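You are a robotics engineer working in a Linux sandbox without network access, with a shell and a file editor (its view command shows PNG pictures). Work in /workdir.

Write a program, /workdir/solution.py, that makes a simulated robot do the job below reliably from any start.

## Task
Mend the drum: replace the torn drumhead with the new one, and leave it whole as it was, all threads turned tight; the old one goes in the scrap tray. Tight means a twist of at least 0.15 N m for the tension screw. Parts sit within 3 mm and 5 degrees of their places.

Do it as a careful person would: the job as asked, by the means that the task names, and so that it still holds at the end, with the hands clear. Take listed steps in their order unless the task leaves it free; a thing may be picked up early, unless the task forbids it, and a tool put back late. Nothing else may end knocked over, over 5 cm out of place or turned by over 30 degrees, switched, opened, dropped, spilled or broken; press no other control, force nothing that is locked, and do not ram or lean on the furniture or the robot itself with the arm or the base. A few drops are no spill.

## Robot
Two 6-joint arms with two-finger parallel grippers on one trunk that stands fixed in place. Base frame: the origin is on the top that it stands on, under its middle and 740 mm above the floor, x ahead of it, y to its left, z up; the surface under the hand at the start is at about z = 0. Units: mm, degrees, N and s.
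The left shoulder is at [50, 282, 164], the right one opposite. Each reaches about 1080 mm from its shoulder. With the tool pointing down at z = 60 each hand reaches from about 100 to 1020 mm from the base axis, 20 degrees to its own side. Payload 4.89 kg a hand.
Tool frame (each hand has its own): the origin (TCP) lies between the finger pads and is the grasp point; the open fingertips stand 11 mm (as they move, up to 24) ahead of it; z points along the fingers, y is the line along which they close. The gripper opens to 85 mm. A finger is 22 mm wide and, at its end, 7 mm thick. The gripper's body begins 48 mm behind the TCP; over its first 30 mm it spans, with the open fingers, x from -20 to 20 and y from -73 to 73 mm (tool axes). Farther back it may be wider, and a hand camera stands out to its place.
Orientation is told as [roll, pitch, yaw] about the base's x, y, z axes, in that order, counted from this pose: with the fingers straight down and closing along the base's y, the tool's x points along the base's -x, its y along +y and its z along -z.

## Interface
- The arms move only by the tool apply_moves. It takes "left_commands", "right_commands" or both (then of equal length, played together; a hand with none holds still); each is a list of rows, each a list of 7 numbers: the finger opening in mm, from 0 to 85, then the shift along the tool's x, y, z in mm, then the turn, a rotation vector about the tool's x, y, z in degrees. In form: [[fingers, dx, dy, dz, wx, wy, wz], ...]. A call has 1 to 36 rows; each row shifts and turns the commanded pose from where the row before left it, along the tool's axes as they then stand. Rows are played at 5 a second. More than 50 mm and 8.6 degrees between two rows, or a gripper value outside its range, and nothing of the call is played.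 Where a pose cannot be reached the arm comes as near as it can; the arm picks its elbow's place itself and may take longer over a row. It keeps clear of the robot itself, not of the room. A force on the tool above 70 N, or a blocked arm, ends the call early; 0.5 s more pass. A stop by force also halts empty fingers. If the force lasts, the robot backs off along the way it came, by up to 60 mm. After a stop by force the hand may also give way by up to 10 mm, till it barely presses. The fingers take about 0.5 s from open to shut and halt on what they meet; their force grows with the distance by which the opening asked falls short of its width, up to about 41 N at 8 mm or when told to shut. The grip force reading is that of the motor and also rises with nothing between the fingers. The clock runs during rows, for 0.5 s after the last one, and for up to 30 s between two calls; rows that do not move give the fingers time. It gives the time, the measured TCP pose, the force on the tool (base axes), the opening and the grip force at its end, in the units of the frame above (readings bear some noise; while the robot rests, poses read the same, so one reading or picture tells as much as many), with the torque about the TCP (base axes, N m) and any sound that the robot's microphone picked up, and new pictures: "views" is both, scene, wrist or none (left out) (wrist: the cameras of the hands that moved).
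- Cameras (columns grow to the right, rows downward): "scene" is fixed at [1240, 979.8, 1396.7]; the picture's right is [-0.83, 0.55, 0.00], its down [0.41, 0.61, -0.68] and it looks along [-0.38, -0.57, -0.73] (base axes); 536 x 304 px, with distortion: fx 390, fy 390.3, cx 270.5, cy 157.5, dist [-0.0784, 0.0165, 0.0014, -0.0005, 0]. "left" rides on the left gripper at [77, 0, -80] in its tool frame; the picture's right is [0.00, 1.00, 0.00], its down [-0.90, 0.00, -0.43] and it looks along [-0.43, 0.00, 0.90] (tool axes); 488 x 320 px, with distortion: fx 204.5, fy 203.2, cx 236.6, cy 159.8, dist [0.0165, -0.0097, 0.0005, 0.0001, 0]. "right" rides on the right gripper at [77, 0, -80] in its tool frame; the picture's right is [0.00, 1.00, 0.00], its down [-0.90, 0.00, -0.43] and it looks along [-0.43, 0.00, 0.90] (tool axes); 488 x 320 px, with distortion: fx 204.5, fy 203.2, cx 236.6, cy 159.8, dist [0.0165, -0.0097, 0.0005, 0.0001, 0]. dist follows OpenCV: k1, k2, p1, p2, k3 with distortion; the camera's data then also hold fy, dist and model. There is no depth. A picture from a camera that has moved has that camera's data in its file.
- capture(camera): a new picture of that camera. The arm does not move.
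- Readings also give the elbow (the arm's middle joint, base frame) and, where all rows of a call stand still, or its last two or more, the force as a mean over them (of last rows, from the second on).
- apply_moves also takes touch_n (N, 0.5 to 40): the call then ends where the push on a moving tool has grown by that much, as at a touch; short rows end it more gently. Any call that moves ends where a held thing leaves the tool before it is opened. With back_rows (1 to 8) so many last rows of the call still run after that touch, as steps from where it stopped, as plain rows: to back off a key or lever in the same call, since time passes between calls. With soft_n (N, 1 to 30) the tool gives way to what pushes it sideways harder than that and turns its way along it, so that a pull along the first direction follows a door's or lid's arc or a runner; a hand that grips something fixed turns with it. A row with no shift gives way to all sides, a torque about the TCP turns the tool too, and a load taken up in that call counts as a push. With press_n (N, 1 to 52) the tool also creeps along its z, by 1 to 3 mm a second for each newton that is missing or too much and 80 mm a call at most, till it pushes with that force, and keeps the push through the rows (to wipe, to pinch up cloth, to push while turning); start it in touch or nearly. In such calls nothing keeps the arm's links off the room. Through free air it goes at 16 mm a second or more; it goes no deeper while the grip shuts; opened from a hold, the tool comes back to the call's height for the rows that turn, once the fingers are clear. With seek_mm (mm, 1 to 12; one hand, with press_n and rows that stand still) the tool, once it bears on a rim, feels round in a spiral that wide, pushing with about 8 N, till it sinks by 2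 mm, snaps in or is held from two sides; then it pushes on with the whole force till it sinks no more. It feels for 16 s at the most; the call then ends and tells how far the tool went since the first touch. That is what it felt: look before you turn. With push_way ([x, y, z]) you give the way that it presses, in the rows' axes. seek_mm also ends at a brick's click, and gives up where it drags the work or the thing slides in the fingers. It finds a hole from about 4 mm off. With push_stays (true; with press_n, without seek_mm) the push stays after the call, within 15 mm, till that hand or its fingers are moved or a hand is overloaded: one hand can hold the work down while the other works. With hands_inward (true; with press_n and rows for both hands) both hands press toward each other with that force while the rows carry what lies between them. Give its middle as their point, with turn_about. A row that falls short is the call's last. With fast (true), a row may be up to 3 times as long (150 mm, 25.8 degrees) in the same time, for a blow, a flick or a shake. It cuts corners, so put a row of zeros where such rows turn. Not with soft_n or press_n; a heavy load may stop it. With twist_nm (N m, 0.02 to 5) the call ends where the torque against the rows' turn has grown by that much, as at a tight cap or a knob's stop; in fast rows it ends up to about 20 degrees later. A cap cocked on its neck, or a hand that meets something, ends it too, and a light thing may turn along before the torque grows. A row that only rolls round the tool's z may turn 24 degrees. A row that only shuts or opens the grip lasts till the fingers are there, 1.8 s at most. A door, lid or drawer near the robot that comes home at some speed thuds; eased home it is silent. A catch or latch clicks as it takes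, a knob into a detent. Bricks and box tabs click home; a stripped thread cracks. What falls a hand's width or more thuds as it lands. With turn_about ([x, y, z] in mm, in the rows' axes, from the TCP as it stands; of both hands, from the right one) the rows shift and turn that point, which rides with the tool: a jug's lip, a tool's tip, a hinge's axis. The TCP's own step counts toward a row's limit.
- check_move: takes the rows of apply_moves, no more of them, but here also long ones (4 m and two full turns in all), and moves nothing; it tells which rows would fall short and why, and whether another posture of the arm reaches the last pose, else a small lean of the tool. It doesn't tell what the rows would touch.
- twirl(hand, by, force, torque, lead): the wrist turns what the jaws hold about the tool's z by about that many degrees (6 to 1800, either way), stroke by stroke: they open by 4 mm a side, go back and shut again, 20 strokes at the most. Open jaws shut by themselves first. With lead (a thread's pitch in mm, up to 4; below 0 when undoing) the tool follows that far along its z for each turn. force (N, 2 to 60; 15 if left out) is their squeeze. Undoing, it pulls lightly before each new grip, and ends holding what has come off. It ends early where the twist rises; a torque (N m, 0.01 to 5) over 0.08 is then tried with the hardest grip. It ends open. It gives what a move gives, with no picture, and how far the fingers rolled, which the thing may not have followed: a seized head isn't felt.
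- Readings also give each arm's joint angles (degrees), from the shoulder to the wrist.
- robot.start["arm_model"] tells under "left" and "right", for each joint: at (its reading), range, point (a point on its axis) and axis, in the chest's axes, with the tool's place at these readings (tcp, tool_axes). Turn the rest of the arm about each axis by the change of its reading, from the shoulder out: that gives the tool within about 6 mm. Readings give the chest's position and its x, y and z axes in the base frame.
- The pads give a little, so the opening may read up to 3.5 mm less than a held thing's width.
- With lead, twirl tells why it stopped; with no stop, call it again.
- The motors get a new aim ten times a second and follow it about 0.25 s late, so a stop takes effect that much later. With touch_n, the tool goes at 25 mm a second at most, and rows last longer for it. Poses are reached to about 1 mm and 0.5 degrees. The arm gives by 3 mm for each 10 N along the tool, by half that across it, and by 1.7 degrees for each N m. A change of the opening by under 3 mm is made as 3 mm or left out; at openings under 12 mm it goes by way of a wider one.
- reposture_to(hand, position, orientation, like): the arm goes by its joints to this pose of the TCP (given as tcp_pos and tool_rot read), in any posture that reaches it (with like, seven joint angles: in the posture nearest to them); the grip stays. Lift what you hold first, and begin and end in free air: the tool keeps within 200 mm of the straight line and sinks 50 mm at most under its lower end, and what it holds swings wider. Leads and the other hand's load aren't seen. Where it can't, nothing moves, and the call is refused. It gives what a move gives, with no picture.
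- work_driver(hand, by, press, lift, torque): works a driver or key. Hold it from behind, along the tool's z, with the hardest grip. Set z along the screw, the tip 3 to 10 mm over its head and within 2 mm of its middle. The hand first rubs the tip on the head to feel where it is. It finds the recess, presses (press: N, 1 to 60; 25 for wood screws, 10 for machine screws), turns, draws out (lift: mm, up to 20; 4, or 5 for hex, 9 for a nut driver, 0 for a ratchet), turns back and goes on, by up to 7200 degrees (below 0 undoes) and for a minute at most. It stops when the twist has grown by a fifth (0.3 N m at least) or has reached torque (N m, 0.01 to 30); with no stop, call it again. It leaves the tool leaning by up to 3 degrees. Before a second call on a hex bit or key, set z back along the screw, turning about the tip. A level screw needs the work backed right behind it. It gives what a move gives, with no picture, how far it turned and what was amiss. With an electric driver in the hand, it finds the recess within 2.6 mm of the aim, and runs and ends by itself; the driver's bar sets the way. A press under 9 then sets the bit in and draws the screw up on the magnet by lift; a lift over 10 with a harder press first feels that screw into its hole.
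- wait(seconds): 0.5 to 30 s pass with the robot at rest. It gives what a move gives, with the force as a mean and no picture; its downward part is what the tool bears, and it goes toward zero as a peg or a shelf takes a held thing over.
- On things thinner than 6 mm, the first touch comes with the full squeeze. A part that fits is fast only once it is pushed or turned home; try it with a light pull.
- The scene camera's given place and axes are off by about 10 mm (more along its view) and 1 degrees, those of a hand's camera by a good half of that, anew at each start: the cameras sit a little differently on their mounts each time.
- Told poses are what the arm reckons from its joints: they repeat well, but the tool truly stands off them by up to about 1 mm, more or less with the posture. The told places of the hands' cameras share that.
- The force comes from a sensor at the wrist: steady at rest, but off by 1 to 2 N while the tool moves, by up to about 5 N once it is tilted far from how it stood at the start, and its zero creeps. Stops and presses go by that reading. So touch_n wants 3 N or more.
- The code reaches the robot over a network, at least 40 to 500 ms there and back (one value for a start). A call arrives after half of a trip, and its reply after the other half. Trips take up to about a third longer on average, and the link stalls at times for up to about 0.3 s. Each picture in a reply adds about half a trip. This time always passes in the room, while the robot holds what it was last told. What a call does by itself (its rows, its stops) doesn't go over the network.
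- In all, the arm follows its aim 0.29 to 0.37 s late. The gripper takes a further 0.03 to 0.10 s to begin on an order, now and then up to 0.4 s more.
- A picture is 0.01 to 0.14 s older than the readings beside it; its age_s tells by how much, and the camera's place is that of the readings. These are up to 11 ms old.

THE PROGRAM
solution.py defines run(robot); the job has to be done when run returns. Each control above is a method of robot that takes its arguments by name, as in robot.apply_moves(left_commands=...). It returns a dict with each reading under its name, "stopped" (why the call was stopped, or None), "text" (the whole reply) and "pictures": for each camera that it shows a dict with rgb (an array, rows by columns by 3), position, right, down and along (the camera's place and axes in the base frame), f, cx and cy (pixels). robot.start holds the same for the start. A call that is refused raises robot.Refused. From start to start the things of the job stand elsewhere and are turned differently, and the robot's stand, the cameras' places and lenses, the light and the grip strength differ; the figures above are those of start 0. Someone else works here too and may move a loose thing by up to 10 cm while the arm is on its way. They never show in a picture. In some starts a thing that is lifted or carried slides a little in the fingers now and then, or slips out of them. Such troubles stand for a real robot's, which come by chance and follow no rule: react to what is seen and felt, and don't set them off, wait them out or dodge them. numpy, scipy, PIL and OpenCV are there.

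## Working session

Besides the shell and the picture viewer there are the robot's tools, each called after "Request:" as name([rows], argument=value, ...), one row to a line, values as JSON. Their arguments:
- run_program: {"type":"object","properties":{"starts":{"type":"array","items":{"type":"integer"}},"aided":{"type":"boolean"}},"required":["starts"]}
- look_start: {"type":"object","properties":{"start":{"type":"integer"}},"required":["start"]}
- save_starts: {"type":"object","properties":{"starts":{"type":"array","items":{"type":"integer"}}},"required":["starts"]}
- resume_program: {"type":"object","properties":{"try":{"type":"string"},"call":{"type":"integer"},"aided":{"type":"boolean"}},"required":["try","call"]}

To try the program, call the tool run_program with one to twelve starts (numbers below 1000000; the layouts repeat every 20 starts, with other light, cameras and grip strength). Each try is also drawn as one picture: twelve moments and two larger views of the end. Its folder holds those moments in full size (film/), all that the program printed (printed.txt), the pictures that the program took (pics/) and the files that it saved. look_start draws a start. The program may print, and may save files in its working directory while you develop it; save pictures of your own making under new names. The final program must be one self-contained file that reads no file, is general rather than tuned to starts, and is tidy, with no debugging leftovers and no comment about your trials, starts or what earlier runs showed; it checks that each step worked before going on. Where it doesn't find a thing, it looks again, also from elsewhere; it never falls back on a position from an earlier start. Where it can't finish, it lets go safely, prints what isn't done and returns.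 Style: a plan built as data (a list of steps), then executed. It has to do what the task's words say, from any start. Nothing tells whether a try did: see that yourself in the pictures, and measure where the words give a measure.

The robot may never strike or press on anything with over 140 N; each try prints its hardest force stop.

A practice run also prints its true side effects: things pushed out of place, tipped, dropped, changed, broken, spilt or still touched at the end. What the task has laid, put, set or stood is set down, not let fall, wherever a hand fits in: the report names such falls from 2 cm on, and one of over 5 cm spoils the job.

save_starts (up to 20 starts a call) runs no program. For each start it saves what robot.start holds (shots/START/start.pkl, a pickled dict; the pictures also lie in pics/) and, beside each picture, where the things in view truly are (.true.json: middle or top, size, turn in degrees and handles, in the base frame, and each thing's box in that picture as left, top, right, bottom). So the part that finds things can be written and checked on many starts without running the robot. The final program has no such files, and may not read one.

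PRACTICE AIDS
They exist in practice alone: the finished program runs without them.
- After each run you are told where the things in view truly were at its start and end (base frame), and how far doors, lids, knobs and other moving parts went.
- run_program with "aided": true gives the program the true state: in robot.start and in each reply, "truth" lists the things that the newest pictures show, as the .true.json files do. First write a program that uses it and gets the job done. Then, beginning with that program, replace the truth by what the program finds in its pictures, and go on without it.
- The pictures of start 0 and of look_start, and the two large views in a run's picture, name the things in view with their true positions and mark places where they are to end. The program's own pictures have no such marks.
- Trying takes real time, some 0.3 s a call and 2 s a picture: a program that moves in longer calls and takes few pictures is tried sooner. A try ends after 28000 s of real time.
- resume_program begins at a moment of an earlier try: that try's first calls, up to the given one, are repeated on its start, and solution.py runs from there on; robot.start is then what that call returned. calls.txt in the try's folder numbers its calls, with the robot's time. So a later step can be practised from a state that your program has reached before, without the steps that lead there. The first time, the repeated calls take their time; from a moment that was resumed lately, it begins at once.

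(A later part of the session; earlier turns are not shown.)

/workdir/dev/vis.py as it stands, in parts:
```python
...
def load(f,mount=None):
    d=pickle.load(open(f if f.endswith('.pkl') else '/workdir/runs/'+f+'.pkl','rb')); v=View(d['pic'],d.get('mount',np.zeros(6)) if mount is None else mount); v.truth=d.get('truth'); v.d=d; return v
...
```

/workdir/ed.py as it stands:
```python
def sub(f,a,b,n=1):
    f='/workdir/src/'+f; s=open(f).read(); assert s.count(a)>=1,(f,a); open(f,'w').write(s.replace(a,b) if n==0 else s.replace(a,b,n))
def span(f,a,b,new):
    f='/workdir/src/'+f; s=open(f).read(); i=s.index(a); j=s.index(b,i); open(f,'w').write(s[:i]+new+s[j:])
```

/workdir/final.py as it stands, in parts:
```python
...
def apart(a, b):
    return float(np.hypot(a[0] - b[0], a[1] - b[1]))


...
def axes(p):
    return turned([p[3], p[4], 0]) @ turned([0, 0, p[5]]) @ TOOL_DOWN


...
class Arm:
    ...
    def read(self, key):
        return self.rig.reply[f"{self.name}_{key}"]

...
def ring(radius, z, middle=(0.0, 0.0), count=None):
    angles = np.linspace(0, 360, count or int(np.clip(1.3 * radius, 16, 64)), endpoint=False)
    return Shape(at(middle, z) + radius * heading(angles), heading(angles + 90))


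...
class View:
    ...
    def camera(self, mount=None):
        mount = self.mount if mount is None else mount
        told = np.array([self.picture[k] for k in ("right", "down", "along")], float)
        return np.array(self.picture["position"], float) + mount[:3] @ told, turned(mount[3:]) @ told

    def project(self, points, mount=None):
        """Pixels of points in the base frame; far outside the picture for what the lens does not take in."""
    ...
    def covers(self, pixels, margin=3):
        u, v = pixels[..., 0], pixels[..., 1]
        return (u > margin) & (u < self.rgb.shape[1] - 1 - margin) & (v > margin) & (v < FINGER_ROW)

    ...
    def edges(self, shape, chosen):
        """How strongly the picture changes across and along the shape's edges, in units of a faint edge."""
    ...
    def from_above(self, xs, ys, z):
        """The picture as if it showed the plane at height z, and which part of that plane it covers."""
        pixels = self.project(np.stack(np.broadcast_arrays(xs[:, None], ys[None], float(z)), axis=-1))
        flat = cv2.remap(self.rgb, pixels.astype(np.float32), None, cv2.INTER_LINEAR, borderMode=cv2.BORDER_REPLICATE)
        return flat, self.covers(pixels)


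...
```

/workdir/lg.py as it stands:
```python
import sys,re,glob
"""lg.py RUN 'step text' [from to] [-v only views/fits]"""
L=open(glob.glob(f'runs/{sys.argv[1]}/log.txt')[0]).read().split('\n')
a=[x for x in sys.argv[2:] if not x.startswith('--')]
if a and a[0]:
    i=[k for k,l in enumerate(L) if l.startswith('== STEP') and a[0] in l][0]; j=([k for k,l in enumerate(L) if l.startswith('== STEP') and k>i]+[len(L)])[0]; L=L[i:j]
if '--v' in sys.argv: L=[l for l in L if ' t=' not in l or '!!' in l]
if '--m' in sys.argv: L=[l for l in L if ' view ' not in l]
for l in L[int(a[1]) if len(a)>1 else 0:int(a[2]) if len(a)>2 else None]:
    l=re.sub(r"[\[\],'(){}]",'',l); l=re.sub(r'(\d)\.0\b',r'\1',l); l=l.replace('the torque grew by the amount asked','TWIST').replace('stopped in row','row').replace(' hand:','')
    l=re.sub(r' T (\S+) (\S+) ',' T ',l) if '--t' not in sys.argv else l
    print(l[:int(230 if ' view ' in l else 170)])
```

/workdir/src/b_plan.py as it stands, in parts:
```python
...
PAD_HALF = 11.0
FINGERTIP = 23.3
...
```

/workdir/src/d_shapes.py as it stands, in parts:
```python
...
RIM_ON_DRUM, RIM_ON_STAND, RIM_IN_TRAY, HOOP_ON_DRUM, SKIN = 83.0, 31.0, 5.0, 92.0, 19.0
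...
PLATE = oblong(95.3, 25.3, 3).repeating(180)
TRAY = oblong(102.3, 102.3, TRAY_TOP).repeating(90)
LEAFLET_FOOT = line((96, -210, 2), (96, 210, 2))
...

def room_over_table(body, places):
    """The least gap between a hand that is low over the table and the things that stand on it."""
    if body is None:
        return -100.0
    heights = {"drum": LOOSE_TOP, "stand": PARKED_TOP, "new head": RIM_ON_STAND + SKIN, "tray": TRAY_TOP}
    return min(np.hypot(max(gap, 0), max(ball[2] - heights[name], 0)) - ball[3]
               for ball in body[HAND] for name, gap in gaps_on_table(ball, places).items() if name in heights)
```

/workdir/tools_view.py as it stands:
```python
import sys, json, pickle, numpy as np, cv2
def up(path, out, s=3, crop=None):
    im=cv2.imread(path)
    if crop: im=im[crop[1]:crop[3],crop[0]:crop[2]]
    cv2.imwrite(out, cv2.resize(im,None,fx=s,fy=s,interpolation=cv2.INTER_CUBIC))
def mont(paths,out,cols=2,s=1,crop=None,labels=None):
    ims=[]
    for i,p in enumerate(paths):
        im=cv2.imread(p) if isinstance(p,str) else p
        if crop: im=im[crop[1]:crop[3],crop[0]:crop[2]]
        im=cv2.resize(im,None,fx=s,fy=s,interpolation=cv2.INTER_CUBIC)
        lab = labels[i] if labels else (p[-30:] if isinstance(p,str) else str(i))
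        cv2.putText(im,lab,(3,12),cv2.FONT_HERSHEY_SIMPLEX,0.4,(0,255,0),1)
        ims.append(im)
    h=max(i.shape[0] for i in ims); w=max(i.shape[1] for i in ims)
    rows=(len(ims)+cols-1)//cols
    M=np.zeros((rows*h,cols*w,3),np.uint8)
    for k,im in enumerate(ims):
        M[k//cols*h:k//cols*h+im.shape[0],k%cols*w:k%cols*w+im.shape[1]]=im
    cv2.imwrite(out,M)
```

Request:
resume_program(try="024_start34", call=306, aided=true)

```text
start 34: the program ran to its end; ended at 1067 s after 138 calls; force stops 0; side effects: none; picture: runs/028_start34/film.png
truly, at the start (base frame, mm): small drum middle [537.0, -86.0, 50.0], turned 54.0 degrees; new drumhead middle [410.0, -338.0, 40.0], turned 88.0 degrees; drum hoop middle [537.0, -86.0, 102.0], turned 54.0 degrees; tension screw middle [522.0, 9.0, 94.0], turned 54.0 degrees; tension screw middle [442.0, -101.0, 94.0], turned 54.0 degrees; tension screw middle [552.0, -180.0, 94.0], turned 54.0 degrees; tension screw middle [632.0, -70.0, 94.0], turned 54.0 degrees; torn drumhead middle [537.0, -86.0, 92.0], turned 54.0 degrees; scrap tray top [461.0, 266.0, 5.0], turned 92.0 degrees; scrap tray middle [461.0, 266.0, 14.0], turned 92.0 degrees; screw stand middle [453.0, 98.0, 23.0], turned 101.0 degrees; drumhead stand middle [410.0, -338.0, 24.0], turned 88.0 degrees
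truly, at the end (base frame, mm): small drum middle [538.0, -85.0, 50.0], turned 53.0 degrees; new drumhead middle [538.0, -85.0, 92.0], turned 98.0 degrees; drum hoop middle [539.0, -85.0, 102.0], turned 53.0 degrees; tension screw middle [479.0, 102.0, 41.0], turned -75.0 degrees; tension screw middle [431.0, 93.0, 41.0], turned -66.0 degrees; tension screw middle [526.0, 111.0, 41.0], turned -66.0 degrees; tension screw middle [371.0, 125.0, 9.0], turned 145.0 degrees; torn drumhead middle [460.0, 270.0, 14.0], turned 52.0 degrees; scrap tray top [461.0, 266.0, 5.0], turned 92.0 degrees; screw stand middle [455.0, 98.0, 23.0], turned 101.0 degrees; scrap tray middle [461.0, 266.0, 14.0], turned 92.0 degrees; drum leaflet middle [197.0, -88.0, 133.0], turned 92.0 degrees; drumhead stand middle [410.0, -338.0, 24.0], turned 88.0 degrees
put in screw 1: what the left hand held has left its fingers
put in screw 1: the left hand met something on its way down
put in screw 1: the left hand met something on its way down
put in screw 1: the left hand met something on its way down
put in screw 1: the left hand met something on its way down
Not done: put in screw 1; put in screw 3; put in screw 2; put in screw 4; run screw 1 down; run screw 3 down; run screw 2 down; run screw 4 down; tighten screw 1; tighten screw 3; tighten screw 2; tighten screw 4; slide the drum back; clear the hands
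time 1067.2 calls 444 cpu 22
```

```bash
cd /workdir && python lg.py 028_start34 '' --t | grep "press_n\|TEST\|view\|tip at\|!!" | sed -n '3,$p' | sed -E 's/(view \S+) (drum \S+ \S+ \S+ \S+).*(hoop \S+ \S+ \S+ \S+).*/\1 \2 \3/; s/t=\S+ //; s/ o \S+ \S+ press.*//' | awk '/tip at/{printf " |%s\n",$0; next} /^#.* F /{printf "%s",$0; next} {print}' | cut -c1-150
```

```text
!! TROUBLE Troublewhat the left hand held has left its fingers
#320 view v0320l drum 538 -85 50 53 hoop 539 -85 102 53
#322 view v0322l drum 538 -85 50 53 hoop 539 -85 102 53
#324 view v0324l drum 538 -85 50 53 hoop 539 -85 102 53
#327 view v0327r drum 538 -85 50 53 hoop 539 -85 102 53
#329 view v0329r drum 538 -85 50 53 hoop 539 -85 102 53
#332 view v0332l drum 538 -85 50 53 hoop 539 -85 102 53
#334 view v0334l drum 538 -85 50 53 hoop 539 -85 102 53
#336 view v0336l drum 538 -85 50 53 hoop 539 -85 102 53
#338 view v0338l drum 538 -85 50 53 hoop 539 -85 102 53
#340 view v0340l drum 538 -85 50 53 hoop 539 -85 102 53
#342 view v0342l drum 538 -85 50 53 hoop 539 -85 102 53
#344 view v0344l drum 538 -85 50 53 hoop 539 -85 102 53
#346 view v0346l drum 538 -85 50 53 hoop 539 -85 102 53
!! TROUBLE Troublethe left hand met something on its way down
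#352 view v0352l drum 538 -85 50 53 hoop 539 -85 102 53
#354 view v0354l drum 538 -85 50 53 hoop 539 -85 102 53
#356 view v0356l drum 538 -85 50 53 hoop 539 -85 102 53
#359 view v0359r drum 538 -85 50 53 hoop 539 -85 102 53
#361 view v0361r drum 538 -85 50 53 hoop 539 -85 102 53
#364 view v0364l drum 538 -85 50 53 hoop 539 -85 102 53
#366 view v0366l drum 538 -85 50 53 hoop 539 -85 102 53
#368 view v0368l drum 538 -85 50 53 hoop 539 -85 102 53
#370 view v0370l drum 538 -85 50 53 hoop 539 -85 102 53
#372 view v0372l drum 538 -85 50 53 hoop 539 -85 102 53
#374 view v0374l drum 538 -85 50 53 hoop 539 -85 102 53
#376 view v0376l drum 538 -85 50 53 hoop 539 -85 102 53
#378 view v0378l drum 538 -85 50 53 hoop 539 -85 102 53
!! TROUBLE Troublethe left hand met something on its way down
#384 view v0384l drum 538 -85 50 53 hoop 539 -85 102 53
#386 view v0386l drum 538 -85 50 53 hoop 539 -85 102 53
#388 view v0388l drum 538 -85 50 53 hoop 539 -85 102 53
#391 view v0391r drum 538 -85 50 53 hoop 539 -85 102 53
#393 view v0393r drum 538 -85 50 53 hoop 539 -85 102 53
#396 view v0396l drum 538 -85 50 53 hoop 539 -85 102 53
#398 view v0398l drum 538 -85 50 53 hoop 539 -85 102 53
#400 view v0400l drum 538 -85 50 53 hoop 539 -85 102 53
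#402 view v0402l drum 538 -85 50 53 hoop 539 -85 102 53
#404 view v0404l drum 538 -85 50 53 hoop 539 -85 102 53
#406 view v0406l drum 538 -85 50 53 hoop 539 -85 102 53
!! TROUBLE Troublethe left hand met something on its way down
#412 view v0412l drum 538 -85 50 53 hoop 539 -85 102 53
#414 view v0414l drum 538 -85 50 53 hoop 539 -85 102 53
#416 view v0416l drum 538 -85 50 53 hoop 539 -85 102 53
#419 view v0419r drum 538 -85 50 53 hoop 539 -85 102 53
#421 view v0421r drum 538 -85 50 53 hoop 539 -85 102 53
#424 view v0424l drum 538 -85 50 53 hoop 539 -85 102 53
#426 view v0426l drum 538 -85 50 53 hoop 539 -85 102 53
#428 view v0428l drum 538 -85 50 53 hoop 539 -85 102 53
#430 view v0430l drum 538 -85 50 53 hoop 539 -85 102 53
#432 view v0432l drum 538 -85 50 53 hoop 539 -85 102 53
#434 view v0434l drum 538 -85 50 53 hoop 539 -85 102 53
#436 view v0436l drum 538 -85 50 53 hoop 539 -85 102 53
#438 view v0438l drum 538 -85 50 53 hoop 539 -85 102 53
!! TROUBLE Troublethe left hand met something on its way down
```

```bash
cd /workdir && python lg.py 028_start34 '' --m | sed -n '8,75p' | cut -c1-150
```

```text
#313 t=754.1 l 385.2 84.5 84.5 -0.3 0.1 -79.4 F -0.47 0.03 0.67 T -0.02 o 24.8 40.1 
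#314 t=755.9 l 384.7 84.7 129.4 -0.3 0.1 -79.4 F -0.2 0.2 -0.5 T -0.03 o 24.8 39.8 
#315 t=757.6 l 429.5 32.2 230.6 -0.2 0.2 -79.3 F -0.6 0.6 0.3 T 0.01 o 0 32.6  !! row 5 left the held thing left the tool
!! TROUBLE Troublewhat the left hand held has left its fingers
#316 t=759 l 429.6 32 230.3 -0.1 0.1 -79.3 F -0.73 0.53 0.47 T 0.01 o 14 0 
#317 t=760.1 l 429.6 32 230.3 -0.1 0.1 -79.3 F -0.7 0.54 0.47 T -0.01 o 14 0.1 
#318 t=761.1 r 339.3 -287.2 399.8 -0.2 -0.1 0 F 0.56 -0.74 -0.1 T -0.03 o 22.3 0 
#319 t=762.3 l 460.5 62.6 230.2 -0.2 0 -79.4 F -0.7 -0.4 0.3 T 0 o 14 0.1 
   fit 150 0.73 1 455.7 97.9 11.1 was 454.3 97.5 10.8
   pin 24 0.51 392.6 87.3 off 5.7 2.8
#321 t=765 l 545.2 -117.1 283.8 0.2 0.1 -79.3 F -0.2 0.3 0.9 T -0.01 o 14 0.1 
   fit 150 0.63 0.95 539.2 -85.6 8.1 was 539.3 -85.2 8.2
   pin 24 0.15 643.7 -70.9 off 9.5 1.2
#323 t=767.6 l 497.2 80.3 380.1 -0.2 -0.2 -89.9 F -1.1 -0.4 0.7 T -0.02 o 14 0.1 
#325 t=771 l 340 327.3 399.2 0.1 0 0 F -0.5 0.1 0.9 T -0.01 o 14 0.1 
#326 t=774.3 r 407.9 -67.6 379.4 -0.1 0.1 90 F 0.6 -1.1 0.4 T 0 o 22.3 0.1 
#328 t=779.9 r 497.1 -60.3 380.1 -0.3 0.1 -89.8 F 0.8 -0.5 -0.9 T -0.01 o 22.3 0.1 
#330 t=784.1 r 339 -287.7 399.7 -0.1 -0.3 0 F 0.7 -0.1 -0.4 T 0.01 o 22.3 0.1 
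#331 t=787.1 l 433.1 82.3 230.2 -0.1 0.1 -79.4 F -0.7 0.4 1 T -0.04 o 14 0.1 
#333 t=792.7 l 423.4 136.5 230.4 -0.3 0 100.8 F -0.3 -0.1 0.1 T -0.02 o 14 0 
#335 t=794.5 l 454.5 141.6 230.5 -0.1 -0.1 115.3 F -1.2 0.2 0.2 T -0.04 o 14 0 
#337 t=800.2 l 477.2 91.1 230.2 0.2 0 -64.6 F -0.4 0.5 0.5 T -0.04 o 14 0 
#339 t=805.4 l 407.7 251.6 380.9 0 -0.1 90.1 F -0.5 0.2 0.4 T 0 o 14 0 
#341 t=811 l 557.2 260.7 380.2 -0.2 0.1 -89.7 F -1 -0.2 0.1 T -0.02 o 14 0.1 
#343 t=815.5 l 407 121.1 230.7 0.3 -0.1 -52.2 F -0.4 0.1 0.6 T -0.01 o 14 0.2 
#345 t=821.1 l 376.5 160.1 230.6 -0.1 0.1 127.7 F -0.4 0 0.3 T -0.02 o 14 0 
#347 t=825 l 391.9 140.4 230.1 0.3 0.1 38.3 F -1.1 0.2 0.7 T -0.02 o 38 0.2 
#348 t=833.2 l 392 140 50.6 -0.2 0.1 38.1 F -1 1 1.3 T -0.01 o 38 0.1 touch_n: 5 row 5 left TOUCH
!! TROUBLE Troublethe left hand met something on its way down
#349 t=835.6 l 392 139.6 200.8 -0.1 0.1 38.1 F -1 0 0.2 T -0.02 o 38 0 
#350 t=836.6 r 339.2 -287.5 399.7 -0.2 -0.2 0 F 0.76 -0.21 -0.36 T 0 o 22.3 0.1 
#351 t=838.3 l 484.5 119.4 230.6 0.1 0.2 38.1 F -0.8 -0.2 0.9 T -0.01 o 38 0.1 
   fit 150 0.77 1 455.3 97.6 11.1 was 455.7 97.9 11.1
   pin 24 0.51 387.1 84.2 off 0.5 0.1
#353 t=840.9 l 564.8 -65.2 283.9 0.1 0.1 38.1 F -0.7 -0.3 0.4 T -0.02 o 38 0.1 
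   fit 150 0.7 1 539.5 -85.1 8.2 was 539.2 -85.6 8.1
   pin 24 0.1 634.7 -74.8 off 0.2 -3.4
#355 t=845.8 l 497.9 80 381 -0.1 0.2 -90.1 F -0.7 0.1 0.1 T -0.03 o 38 0.1 
#357 t=849.2 l 340.2 327.5 398.8 -0.3 0.2 -0.1 F -0.2 0.4 0.4 T -0.03 o 38 0 
#358 t=852.5 r 408 -67.9 379.5 0 0.2 89.7 F 1.2 -0.6 -0.2 T 0 o 22.3 0.1 
#360 t=858.1 r 497.4 -60.1 380.1 0.1 -0.3 -90.1 F 0.2 0 -0.3 T -0.01 o 22.3 0 
#362 t=862.3 r 340.3 -288.1 399.6 0 -0.2 0.3 F 0.9 -0.7 -0.4 T 0 o 22.3 0 
#363 t=865.5 l 431.3 65.1 229.9 0.3 0.3 -87.1 F -0.9 0.1 0.9 T -0.04 o 38 0 
#365 t=871.2 l 428.4 128.6 230.1 0.1 0.2 92.6 F -0.5 0.3 0.4 T -0.02 o 38 0.1 
#367 t=873.2 l 455.6 139.4 230 -0.2 0 115.3 F -0.2 0 0.9 T -0.05 o 38 0.1 
#369 t=878.9 l 477.2 91.9 229.8 0.1 0.1 -64.6 F -0.6 0.7 0.9 T -0.04 o 38 0.1 
#371 t=884.1 l 408 252.3 380.6 -0.2 0.1 89.8 F -0.4 -0.2 0.6 T -0.03 o 38 0.1 
#373 t=889.7 l 557.4 260.2 380.4 -0.2 0 -90 F -0.6 -0.2 0.6 T -0.03 o 38 0 
#375 t=895.1 l 406.8 121.3 230 0.3 -0.1 -52.2 F -0.6 0.1 0.9 T -0.03 o 38 0.1 
#377 t=900.8 l 376.5 160.1 230 0.1 -0.1 127.7 F -0.4 0 0.9 T -0.03 o 38 0.2 
#379 t=904.4 l 391.9 140.6 229.7 0.2 0.2 37.7 F -0.5 0.5 0.2 T -0.04 o 38 0.1 
#380 t=912.7 l 392.5 140.4 50.9 0.1 0.2 37.8 F -1.3 0.5 1.1 T -0.02 o 38 0.1 touch_n: 5 row 5 left TOUCH
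!! TROUBLE Troublethe left hand met something on its way down
#381 t=915.1 l 391.6 140.4 199.6 0 0.1 37.7 F -0.7 0.4 0.2 T -0.04 o 38 0 
#382 t=916.1 r 340.5 -288 399.6 -0.1 -0.1 0.2 F 0.81 -0.44 -0.39 T 0 o 22.3 0 
#383 t=917.7 l 482.1 119.1 230.3 -0.1 0 37.7 F -0.6 0.4 0 T -0.04 o 38 0.1 
   fit 150 0.77 1 455.5 97.6 11 was 455.3 97.6 11.1
   pin 24 0.51 387.4 80 off 0.6 -4.2
#385 t=920.4 l 564.2 -66.1 284.5 0 -0.1 37.7 F -0.6 0.6 0.1 T -0.04 o 38 0 
   fit 150 0.71 1 539.5 -85.2 8.2 was 539.5 -85.1 8.2
   pin 24 0.1 635.2 -74.8 off 0.6 -3.4
#387 t=925.3 l 496.4 80.1 381 0.4 0.2 -89.8 F -0.1 0.1 0.6 T -0.03 o 38 0 
#389 t=928.7 l 340 327.8 400 -0.1 -0.1 0 F -0.8 -0.1 0 T -0.03 o 38 0 
#390 t=931.9 r 407.2 -67.9 379.7 0 -0.1 89.9 F 0.6 -0.6 -0.2 T -0.02 o 22.3 0 
#392 t=937.6 r 497.5 -59.9 380 -0.1 0 -89.9 F 0.1 0.3 -0.8 T -0.04 o 22.3 0 
#394 t=941.4 r 339.8 -288.1 399.7 0.4 -0.1 -0.1 F 0.8 0.2 -0.6 T -0.01 o 22.3 0 
#395 t=944.5 l 435.8 75.5 229.9 0.2 0 -80.2 F -0.9 0.4 1.2 T -0.02 o 38 0 
#397 t=950.1 l 426 135 230 0 0 99.6 F -0.4 -0.1 1.2 T -0.03 o 38 0.1 
```

```bash
cd /workdir/dev && cat > t18.py <<'E'
from vis import *
ims=[cv2.resize(load('028_start34/'+n).picture['rgb'][...,::-1],None,fx=2,fy=2,interpolation=cv2.INTER_CUBIC) for n in ('v0320l','v0344l','v0346l','v0340l')]
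cv2.imwrite('/tmp/a.png',np.vstack([np.hstack(ims[:2]),np.hstack(ims[2:])]))
E
python t18.py
```

```text
(no output)
```

View /tmp/a.png

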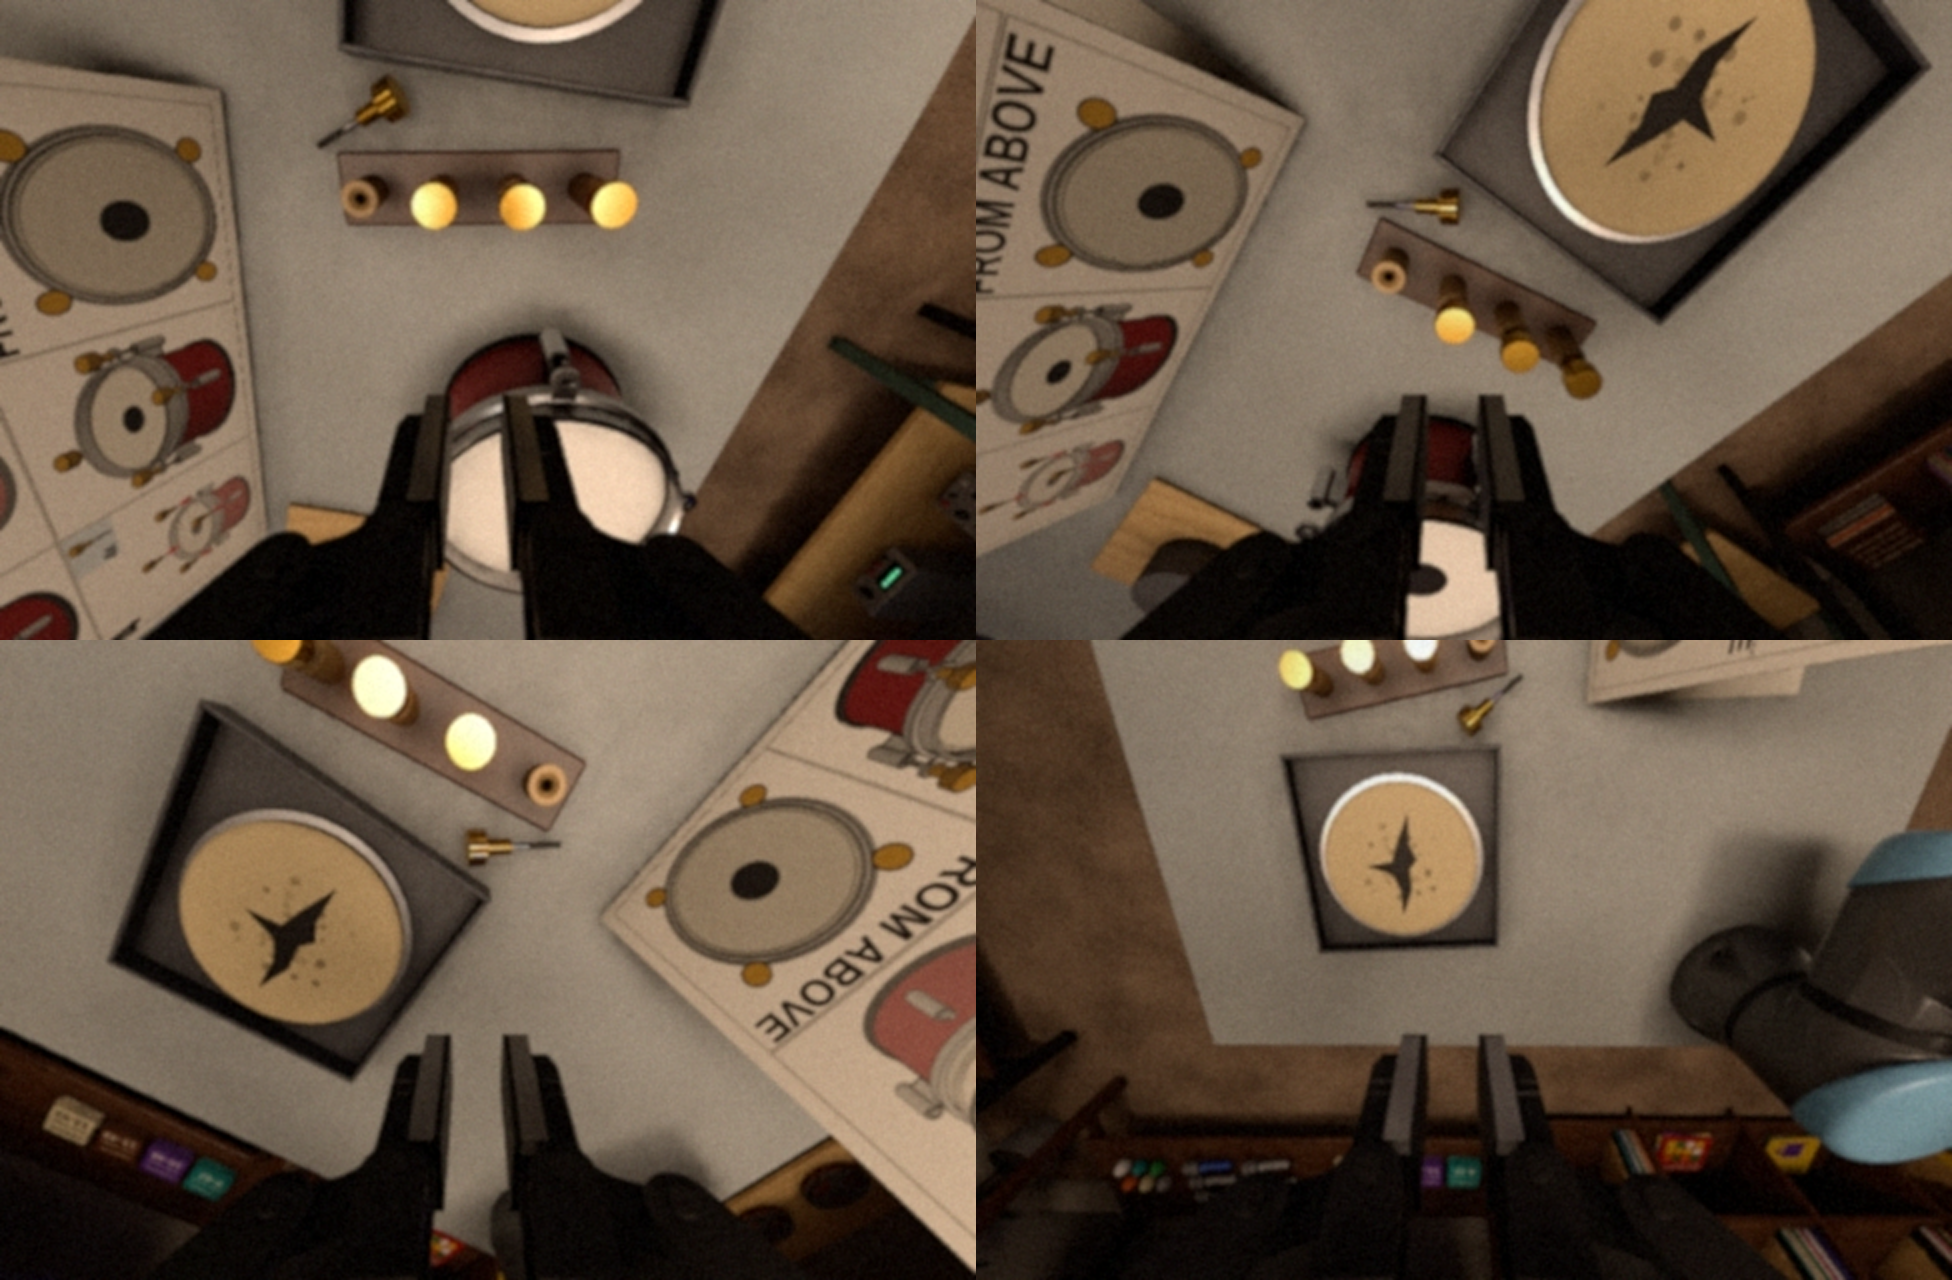

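```bash
cd /workdir && cat src/b_plan.py; cat dev/t16.py | head -30; ls dev
```

```text
# ---------------------------------------------------------------- keeping the arms clear

LEAFLET_PLATES = (((96, 0, 0), (-54, 0, 265), 210), ((-88, 0, 0), (-25, 0, 212), 128), ((96, 0, 0), (-96, 0, 0), 210))
HEAD_RADIUS = 85.0
PAD_HALF = 11.0
FINGERTIP = 23.3
CLASP_OPENING = 22.0
CARRY_HEIGHT, APPROACH_HEIGHT = 135.0, 178.0
UPPER_ARM, HAND = slice(0, 27), slice(-15, None)


def limbs(arm, p):
    """The arm at a pose as a row of balls (x, y, z, radius), or None where it does not reach."""
    rot = axes(p)
    tcp, along = p[:3], rot[:, 2]
    wrist = tcp - 242 * along
    if apart(wrist, arm.base) < 200 or abs(p[5] - arm.mid_yaw(wrist)) > 168:
        return None
    ahead = heading(arm.mid_yaw(wrist))
    inward = arm.side * np.cross(UP, ahead)
    link = arm.side * np.cross(along, inward)
    link /= np.linalg.norm(link)
    span = wrist - 100 * link - 134 * inward - arm.base
    reach = np.linalg.norm(span)
    if not 150 < reach < 805:
        return None
    rise = np.arctan2(span[2], span @ ahead) + np.arccos((425**2 + reach**2 - 392**2) / (850 * reach))
    upper = np.cos(rise) * ahead + np.sin(rise) * UP
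    base, elbow, hand = arm.base, arm.base + 425 * upper, arm.base + span
    parts = [
        (base + 98 * inward, base + 158 * inward, 62, 3),
        (base + 203 * inward + 50 * ahead, base + 203 * inward + 22 * ahead + 48 * UP, 22, 3),
        (base + 138 * inward, base + 138 * inward + 400 * upper, 53, 21),
        (elbow + 27 * inward, elbow + 147 * inward, 55, 4),
        (elbow + 7 * inward, hand + 7 * inward, 40, 14),
        (hand - 13 * inward, hand + 127 * inward, 42, 6),
        (wrist - 110 * link, wrist + 10 * link, 42, 6),
        (wrist - 20 * along, tcp - 90 * along, 45, 8),
        (tcp + rot @ [45, 0, -85], tcp + rot @ [77, 0, -85], 25, 3),
        (tcp + rot @ [0, -35, -55], tcp + rot @ [0, 35, -55], 22, 4),
    ]
    body = np.vstack([np.linspace([*a, radius], [*b, radius], count) for a, b, radius, count in parts])
    return body if room_between(body[UPPER_ARM], body[HAND]) > 10 else None


def off_leaflet(points, leaflet):
    """How far points are from the leaflet's board, its prop and its base."""
    local = (points - at(leaflet, 0)) @ turned([0, 0, leaflet[2]])
    gaps = []
    for foot, top, half_width in LEAFLET_PLATES:
        d, slope = local - foot, np.subtract(top, foot)
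        nearest = np.clip(d @ slope / (slope @ slope), 0, 1)[:, None] * slope
        nearest[:, 1] = np.clip(d[:, 1], -half_width, half_width)
        gaps.append(np.linalg.norm(d - nearest, axis=1))
    return np.min(gaps, axis=0)


def room_around(body, places):
    """The least gap between an arm and the leaflet or the drum."""
    if body is None:
        return -100.0
    points, radii = body[:, :3], body[:, 3]
    sideways = np.linalg.norm(points[:, :2] - places["drum"][:2], axis=1) - 104
    off_drum = np.hypot(np.maximum(sideways, 0), np.maximum(points[:, 2] - 100, 0))
    return float((np.minimum(off_leaflet(points, places["leaflet"]), off_drum) - radii).min())


def room_between(a, b):
    if a is None or b is None:
        return -100.0
    return float((np.linalg.norm(a[:, None, :3] - b[:, :3], axis=2) - a[:, 3:] - b[:, 3]).min())


def clasp_pose(arm, middle, rim_z, line, slant, gap=0.0):
    """The pose in which the side of a hand's fingers meets a drumhead's rim.

    The left hand stands in the direction `line` from the head's middle and the right one opposite.
    A slant is (roll about that line, lean away from the head, the tool's yaw from that line).
    """
    roll, lean, twist = slant
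    out = -arm.side * heading(line)
    rot = turned(roll * heading(line)) @ turned(lean * np.cross(UP, out)) @ axes(pose([0, 0, 0], line + twist))
    height = rim_z + (1.0 if lean > 0 else 8.0 if lean < 0 else 4.5)
    overlap = (4.0 if lean > 0 else 6.5 if lean < 0 else 3.0) + 18 * abs(np.sin(np.radians(roll)))
    touch = at(middle, height) + (np.sqrt(HEAD_RADIUS**2 - PAD_HALF**2) + gap) * out
    point = touch - rot @ [-np.sign(out @ rot[:, 0]) * PAD_HALF, 0, FINGERTIP - overlap]
    return pose_from(point, rot, line + twist)


def plan_clasp(arms, places, source, target, slants, squarely=None):
    """Choose how two hands carry a drumhead between two points (x, y, height of its rim).

    Gives the line through the hands at the source and at the target, and each hand's slant. With
    `squarely`, the line at the target lies at that angle or at a right angle to it.
    """
    lines = np.arange(0.0, 241.0, 7.5) + (squarely or 0) % 7.5
    shares = np.linspace(0, 1, 4)
    stations = [(at(source, APPROACH_HEIGHT), 8.0), (source, 8.0),
                *((at(source + share * (target - source), CARRY_HEIGHT), 0.0) for share in shares),
                (target, 5.0), (at(target, APPROACH_HEIGHT), 8.0)]
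    room = np.full((len(stations), len(lines), len(slants), len(slants)), -100.0)
    for (i, (point, gap)), (j, angle) in itertools.product(enumerate(stations), enumerate(lines)):
        bodies = [[limbs(arm, clasp_pose(arm, point, point[2], angle, slant, gap)) for slant in slants] for arm in arms]
        left, right = ([room_around(body, places) for body in row] for row in bodies)
        for a, b in np.argwhere(np.minimum.outer(left, right) > -5):
            room[i, j, a, b] = min(left[a], right[b], room_between(bodies[0][a], bodies[1][b]) - 5, 20.0)
    effort = np.abs(np.array(slants)[:, :2]) @ [0.12, 0.1]
    effort = np.add.outer(effort, effort)
    options = []
    for first, last in itertools.product(range(len(lines)), repeat=2):
        if squarely is None or abs(wrap(lines[last] - squarely, 90)) < 1:
            along = np.round(first + np.r_[0, 0, shares, 1, 1] * (last - first)).astype(int)
            least = room[range(len(stations)), along].min(axis=0)
            a, b = np.unravel_index(np.argmax(least - effort), least.shape)
            merit = least[a, b] - effort[a, b] - 0.1 * abs(last - first) - 3 * (lines[first] > 150)
            options.append((merit, least[a, b], lines[first], lines[last], slants[a], slants[b]))
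    _, least, first, last, *chosen = max(options)
    if least < -3:
        raise Trouble("the hands have no room to carry the drumhead")
    return first, last, dict(zip(arms, chosen))
from vis import *
fs=sorted(glob.glob('/workdir/runs/025_start30/v0*.pkl'))[-6:]
V=[load(f) for f in fs]; P=V[0].d['state']['places']
t=time.time(); S=brass_spots(V); print(time.time()-t,len(S))
for p in S:
    if off_leaflet(p[None],P['leaflet'])[0]<10: continue
    fits=[search(v,LYING_SCREW,at(p,0),12,p[2]) for v in V if v.covers(v.project(p))]
    f=max(fits,key=merit)
    r=refine(V,LYING_SCREW,f[2],p[2],True)
    print(p,[round(merit(f),2) for f in fits],f[2],'->',r,np.round(match(V,LYING_SCREW,*r),2))
print(time.time()-t)
cam.py
dry.py
e1.py
e10.py
e11.py
e12.py
e13.py
e14.py
e15.py
e16.py
e2.py
e3.py
e4.py
e5.py
e6.py
e7.py
e8.py
e9.py
kin.py
kin2.py
lib0.py
lib1.py
mounts.pkl
mounts2.pkl
p1.py
p2.py
p3.py
p4.py
p5.py
p6.py
p7.py
s1.py
s2.py
s3.py
s4.py
s5.py
scan.py
t1.py
t10.py
t11.py
t12.py
t13.py
t14.py
t15.py
t16.py
t17.py
t18.py
t2.py
t3.py
t4.py
t5.py
t6.py
t7.py
t8.py
t9.py
v1.py
v2.py
v3.py
v4.py
v5.py
v6.py
v7.py
vis.py
```

```bash
cd /workdir/dev && cat > t19.py <<'E'
from vis import *
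best=[]
for f in sorted(glob.glob('/workdir/runs/024_start3[2-7]/v0*.pkl')):
    v=load(f); P=v.d['state']['places']
    if v.d['state']['new_head']=='drum' and 'new head' in P:
        c=P['new head']; cov=v.covers(v.project(ring(110,0,c[:2]).points)).mean()
        best.append((cov-0.001*apart(v.camera()[0],c),f,c))
best.sort(key=lambda b:-b[0]); print(best[:2])
v=load(best[0][1]); c=best[0][2]; o=np.arange(-150,150,0.5)
ims=[]
for z in (6,48):
    im=v.from_above(c[0]+o,c[1]+o,z)[0][...,::-1].astype(np.uint8).copy()
    for r in (40,50,60,85): cv2.circle(im,(300,300),2*r,(0,255,0),1)
    ims.append(im)
cv2.imwrite('/tmp/a.png',np.hstack(ims))
E
python t19.py; python - <<'E'
import json,glob
for t in json.load(open(glob.glob('/workdir/shots/0/pics/*scene.true.json')[0])): 
    print(t if isinstance(t,str) else {k:v for k,v in t.items() if k!='box'})
E
```

```text
[(np.float64(0.7208118132925657), '/workdir/runs/024_start37/v0578l.pkl', array([ 435.07, -340.33,    0.  ])), (np.float64(0.6991934784985018), '/workdir/runs/024_start35/v0574l.pkl', array([ 440.84, -308.88,    0.  ]))]
time_s
things
```

View /tmp/a.png

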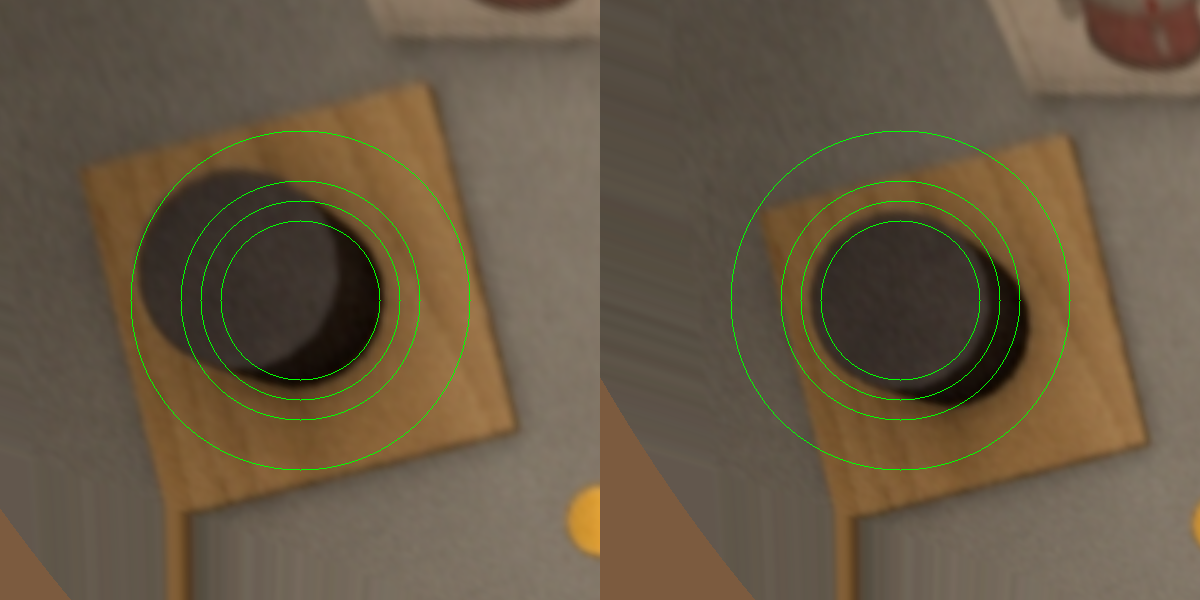

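```bash
cd /workdir && cp -r src v/src_028 && cat ed.py && python - <<'E'
from ed import *
span('d_shapes.py','def room_over_table','@@END','') if False else None
s=open('src/d_shapes.py').read()
s=s[:s.index('\n\ndef room_over_table')]
s=s.replace('''TRAY = oblong''','''POST = ring(44, RIM_ON_STAND + SKIN)
TRAY = oblong''')
open('src/d_shapes.py','w').write(s)
sub('b_plan.py','''def clasp_pose(''','''def room_for_hand(p, opening, edges):
    """The least gap between a hand and the things that stand on the table, given by points of their top edges."""
    local = (np.concatenate([edges * [1, 1, share] for share in np.linspace(0.2, 1, 9)]) - p[:3]) @ axes(p)
    behind = FINGERTIP - local[:, 2]
    half_x = np.interp(behind, (35, 60, 85), (PAD_HALF, 20, 40))
    half_y = np.interp(behind, (15, 35, 43, 90), (opening / 2 + 7, opening / 2 + 15, opening / 2 + 32, 70))
    fingers = np.max([np.abs(local[:, 0]) - half_x, np.abs(local[:, 1]) - half_y, -behind], axis=0)
    camera = np.linalg.norm(local - [70, 0, -85], axis=1) - 32
    return float(np.minimum(fingers, camera).min(initial=100.0))


def clasp_pose(''')
E
grep -n "HAND" src/*.py
```

```text
def sub(f,a,b,n=1):
    f='/workdir/src/'+f; s=open(f).read(); assert s.count(a)>=1,(f,a); open(f,'w').write(s.replace(a,b) if n==0 else s.replace(a,b,n))
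def span(f,a,b,new):
    f='/workdir/src/'+f; s=open(f).read(); i=s.index(a); j=s.index(b,i); open(f,'w').write(s[:i]+new+s[j:])
src/b_plan.py:11:UPPER_ARM, HAND = slice(0, 27), slice(-15, None)
src/b_plan.py:45:    return body if room_between(body[UPPER_ARM], body[HAND]) > 10 else None
src/f_job.py:10:HEAD_IN_HAND = np.array([0.0, 0.0, SCREW_HANG + 7])
src/f_job.py:16:    return HEAD_IN_HAND + turned([0, lean, 0]) @ [0, 0, SCREW_LENGTH - 7]
src/f_job.py:20:    lean = np.degrees(np.arctan2(tip[0], tip[2] - HEAD_IN_HAND[2]))
src/f_job.py:325:        p = arm.fit(holding_pose(HEAD_IN_HAND, head, way + 180, slant))
```

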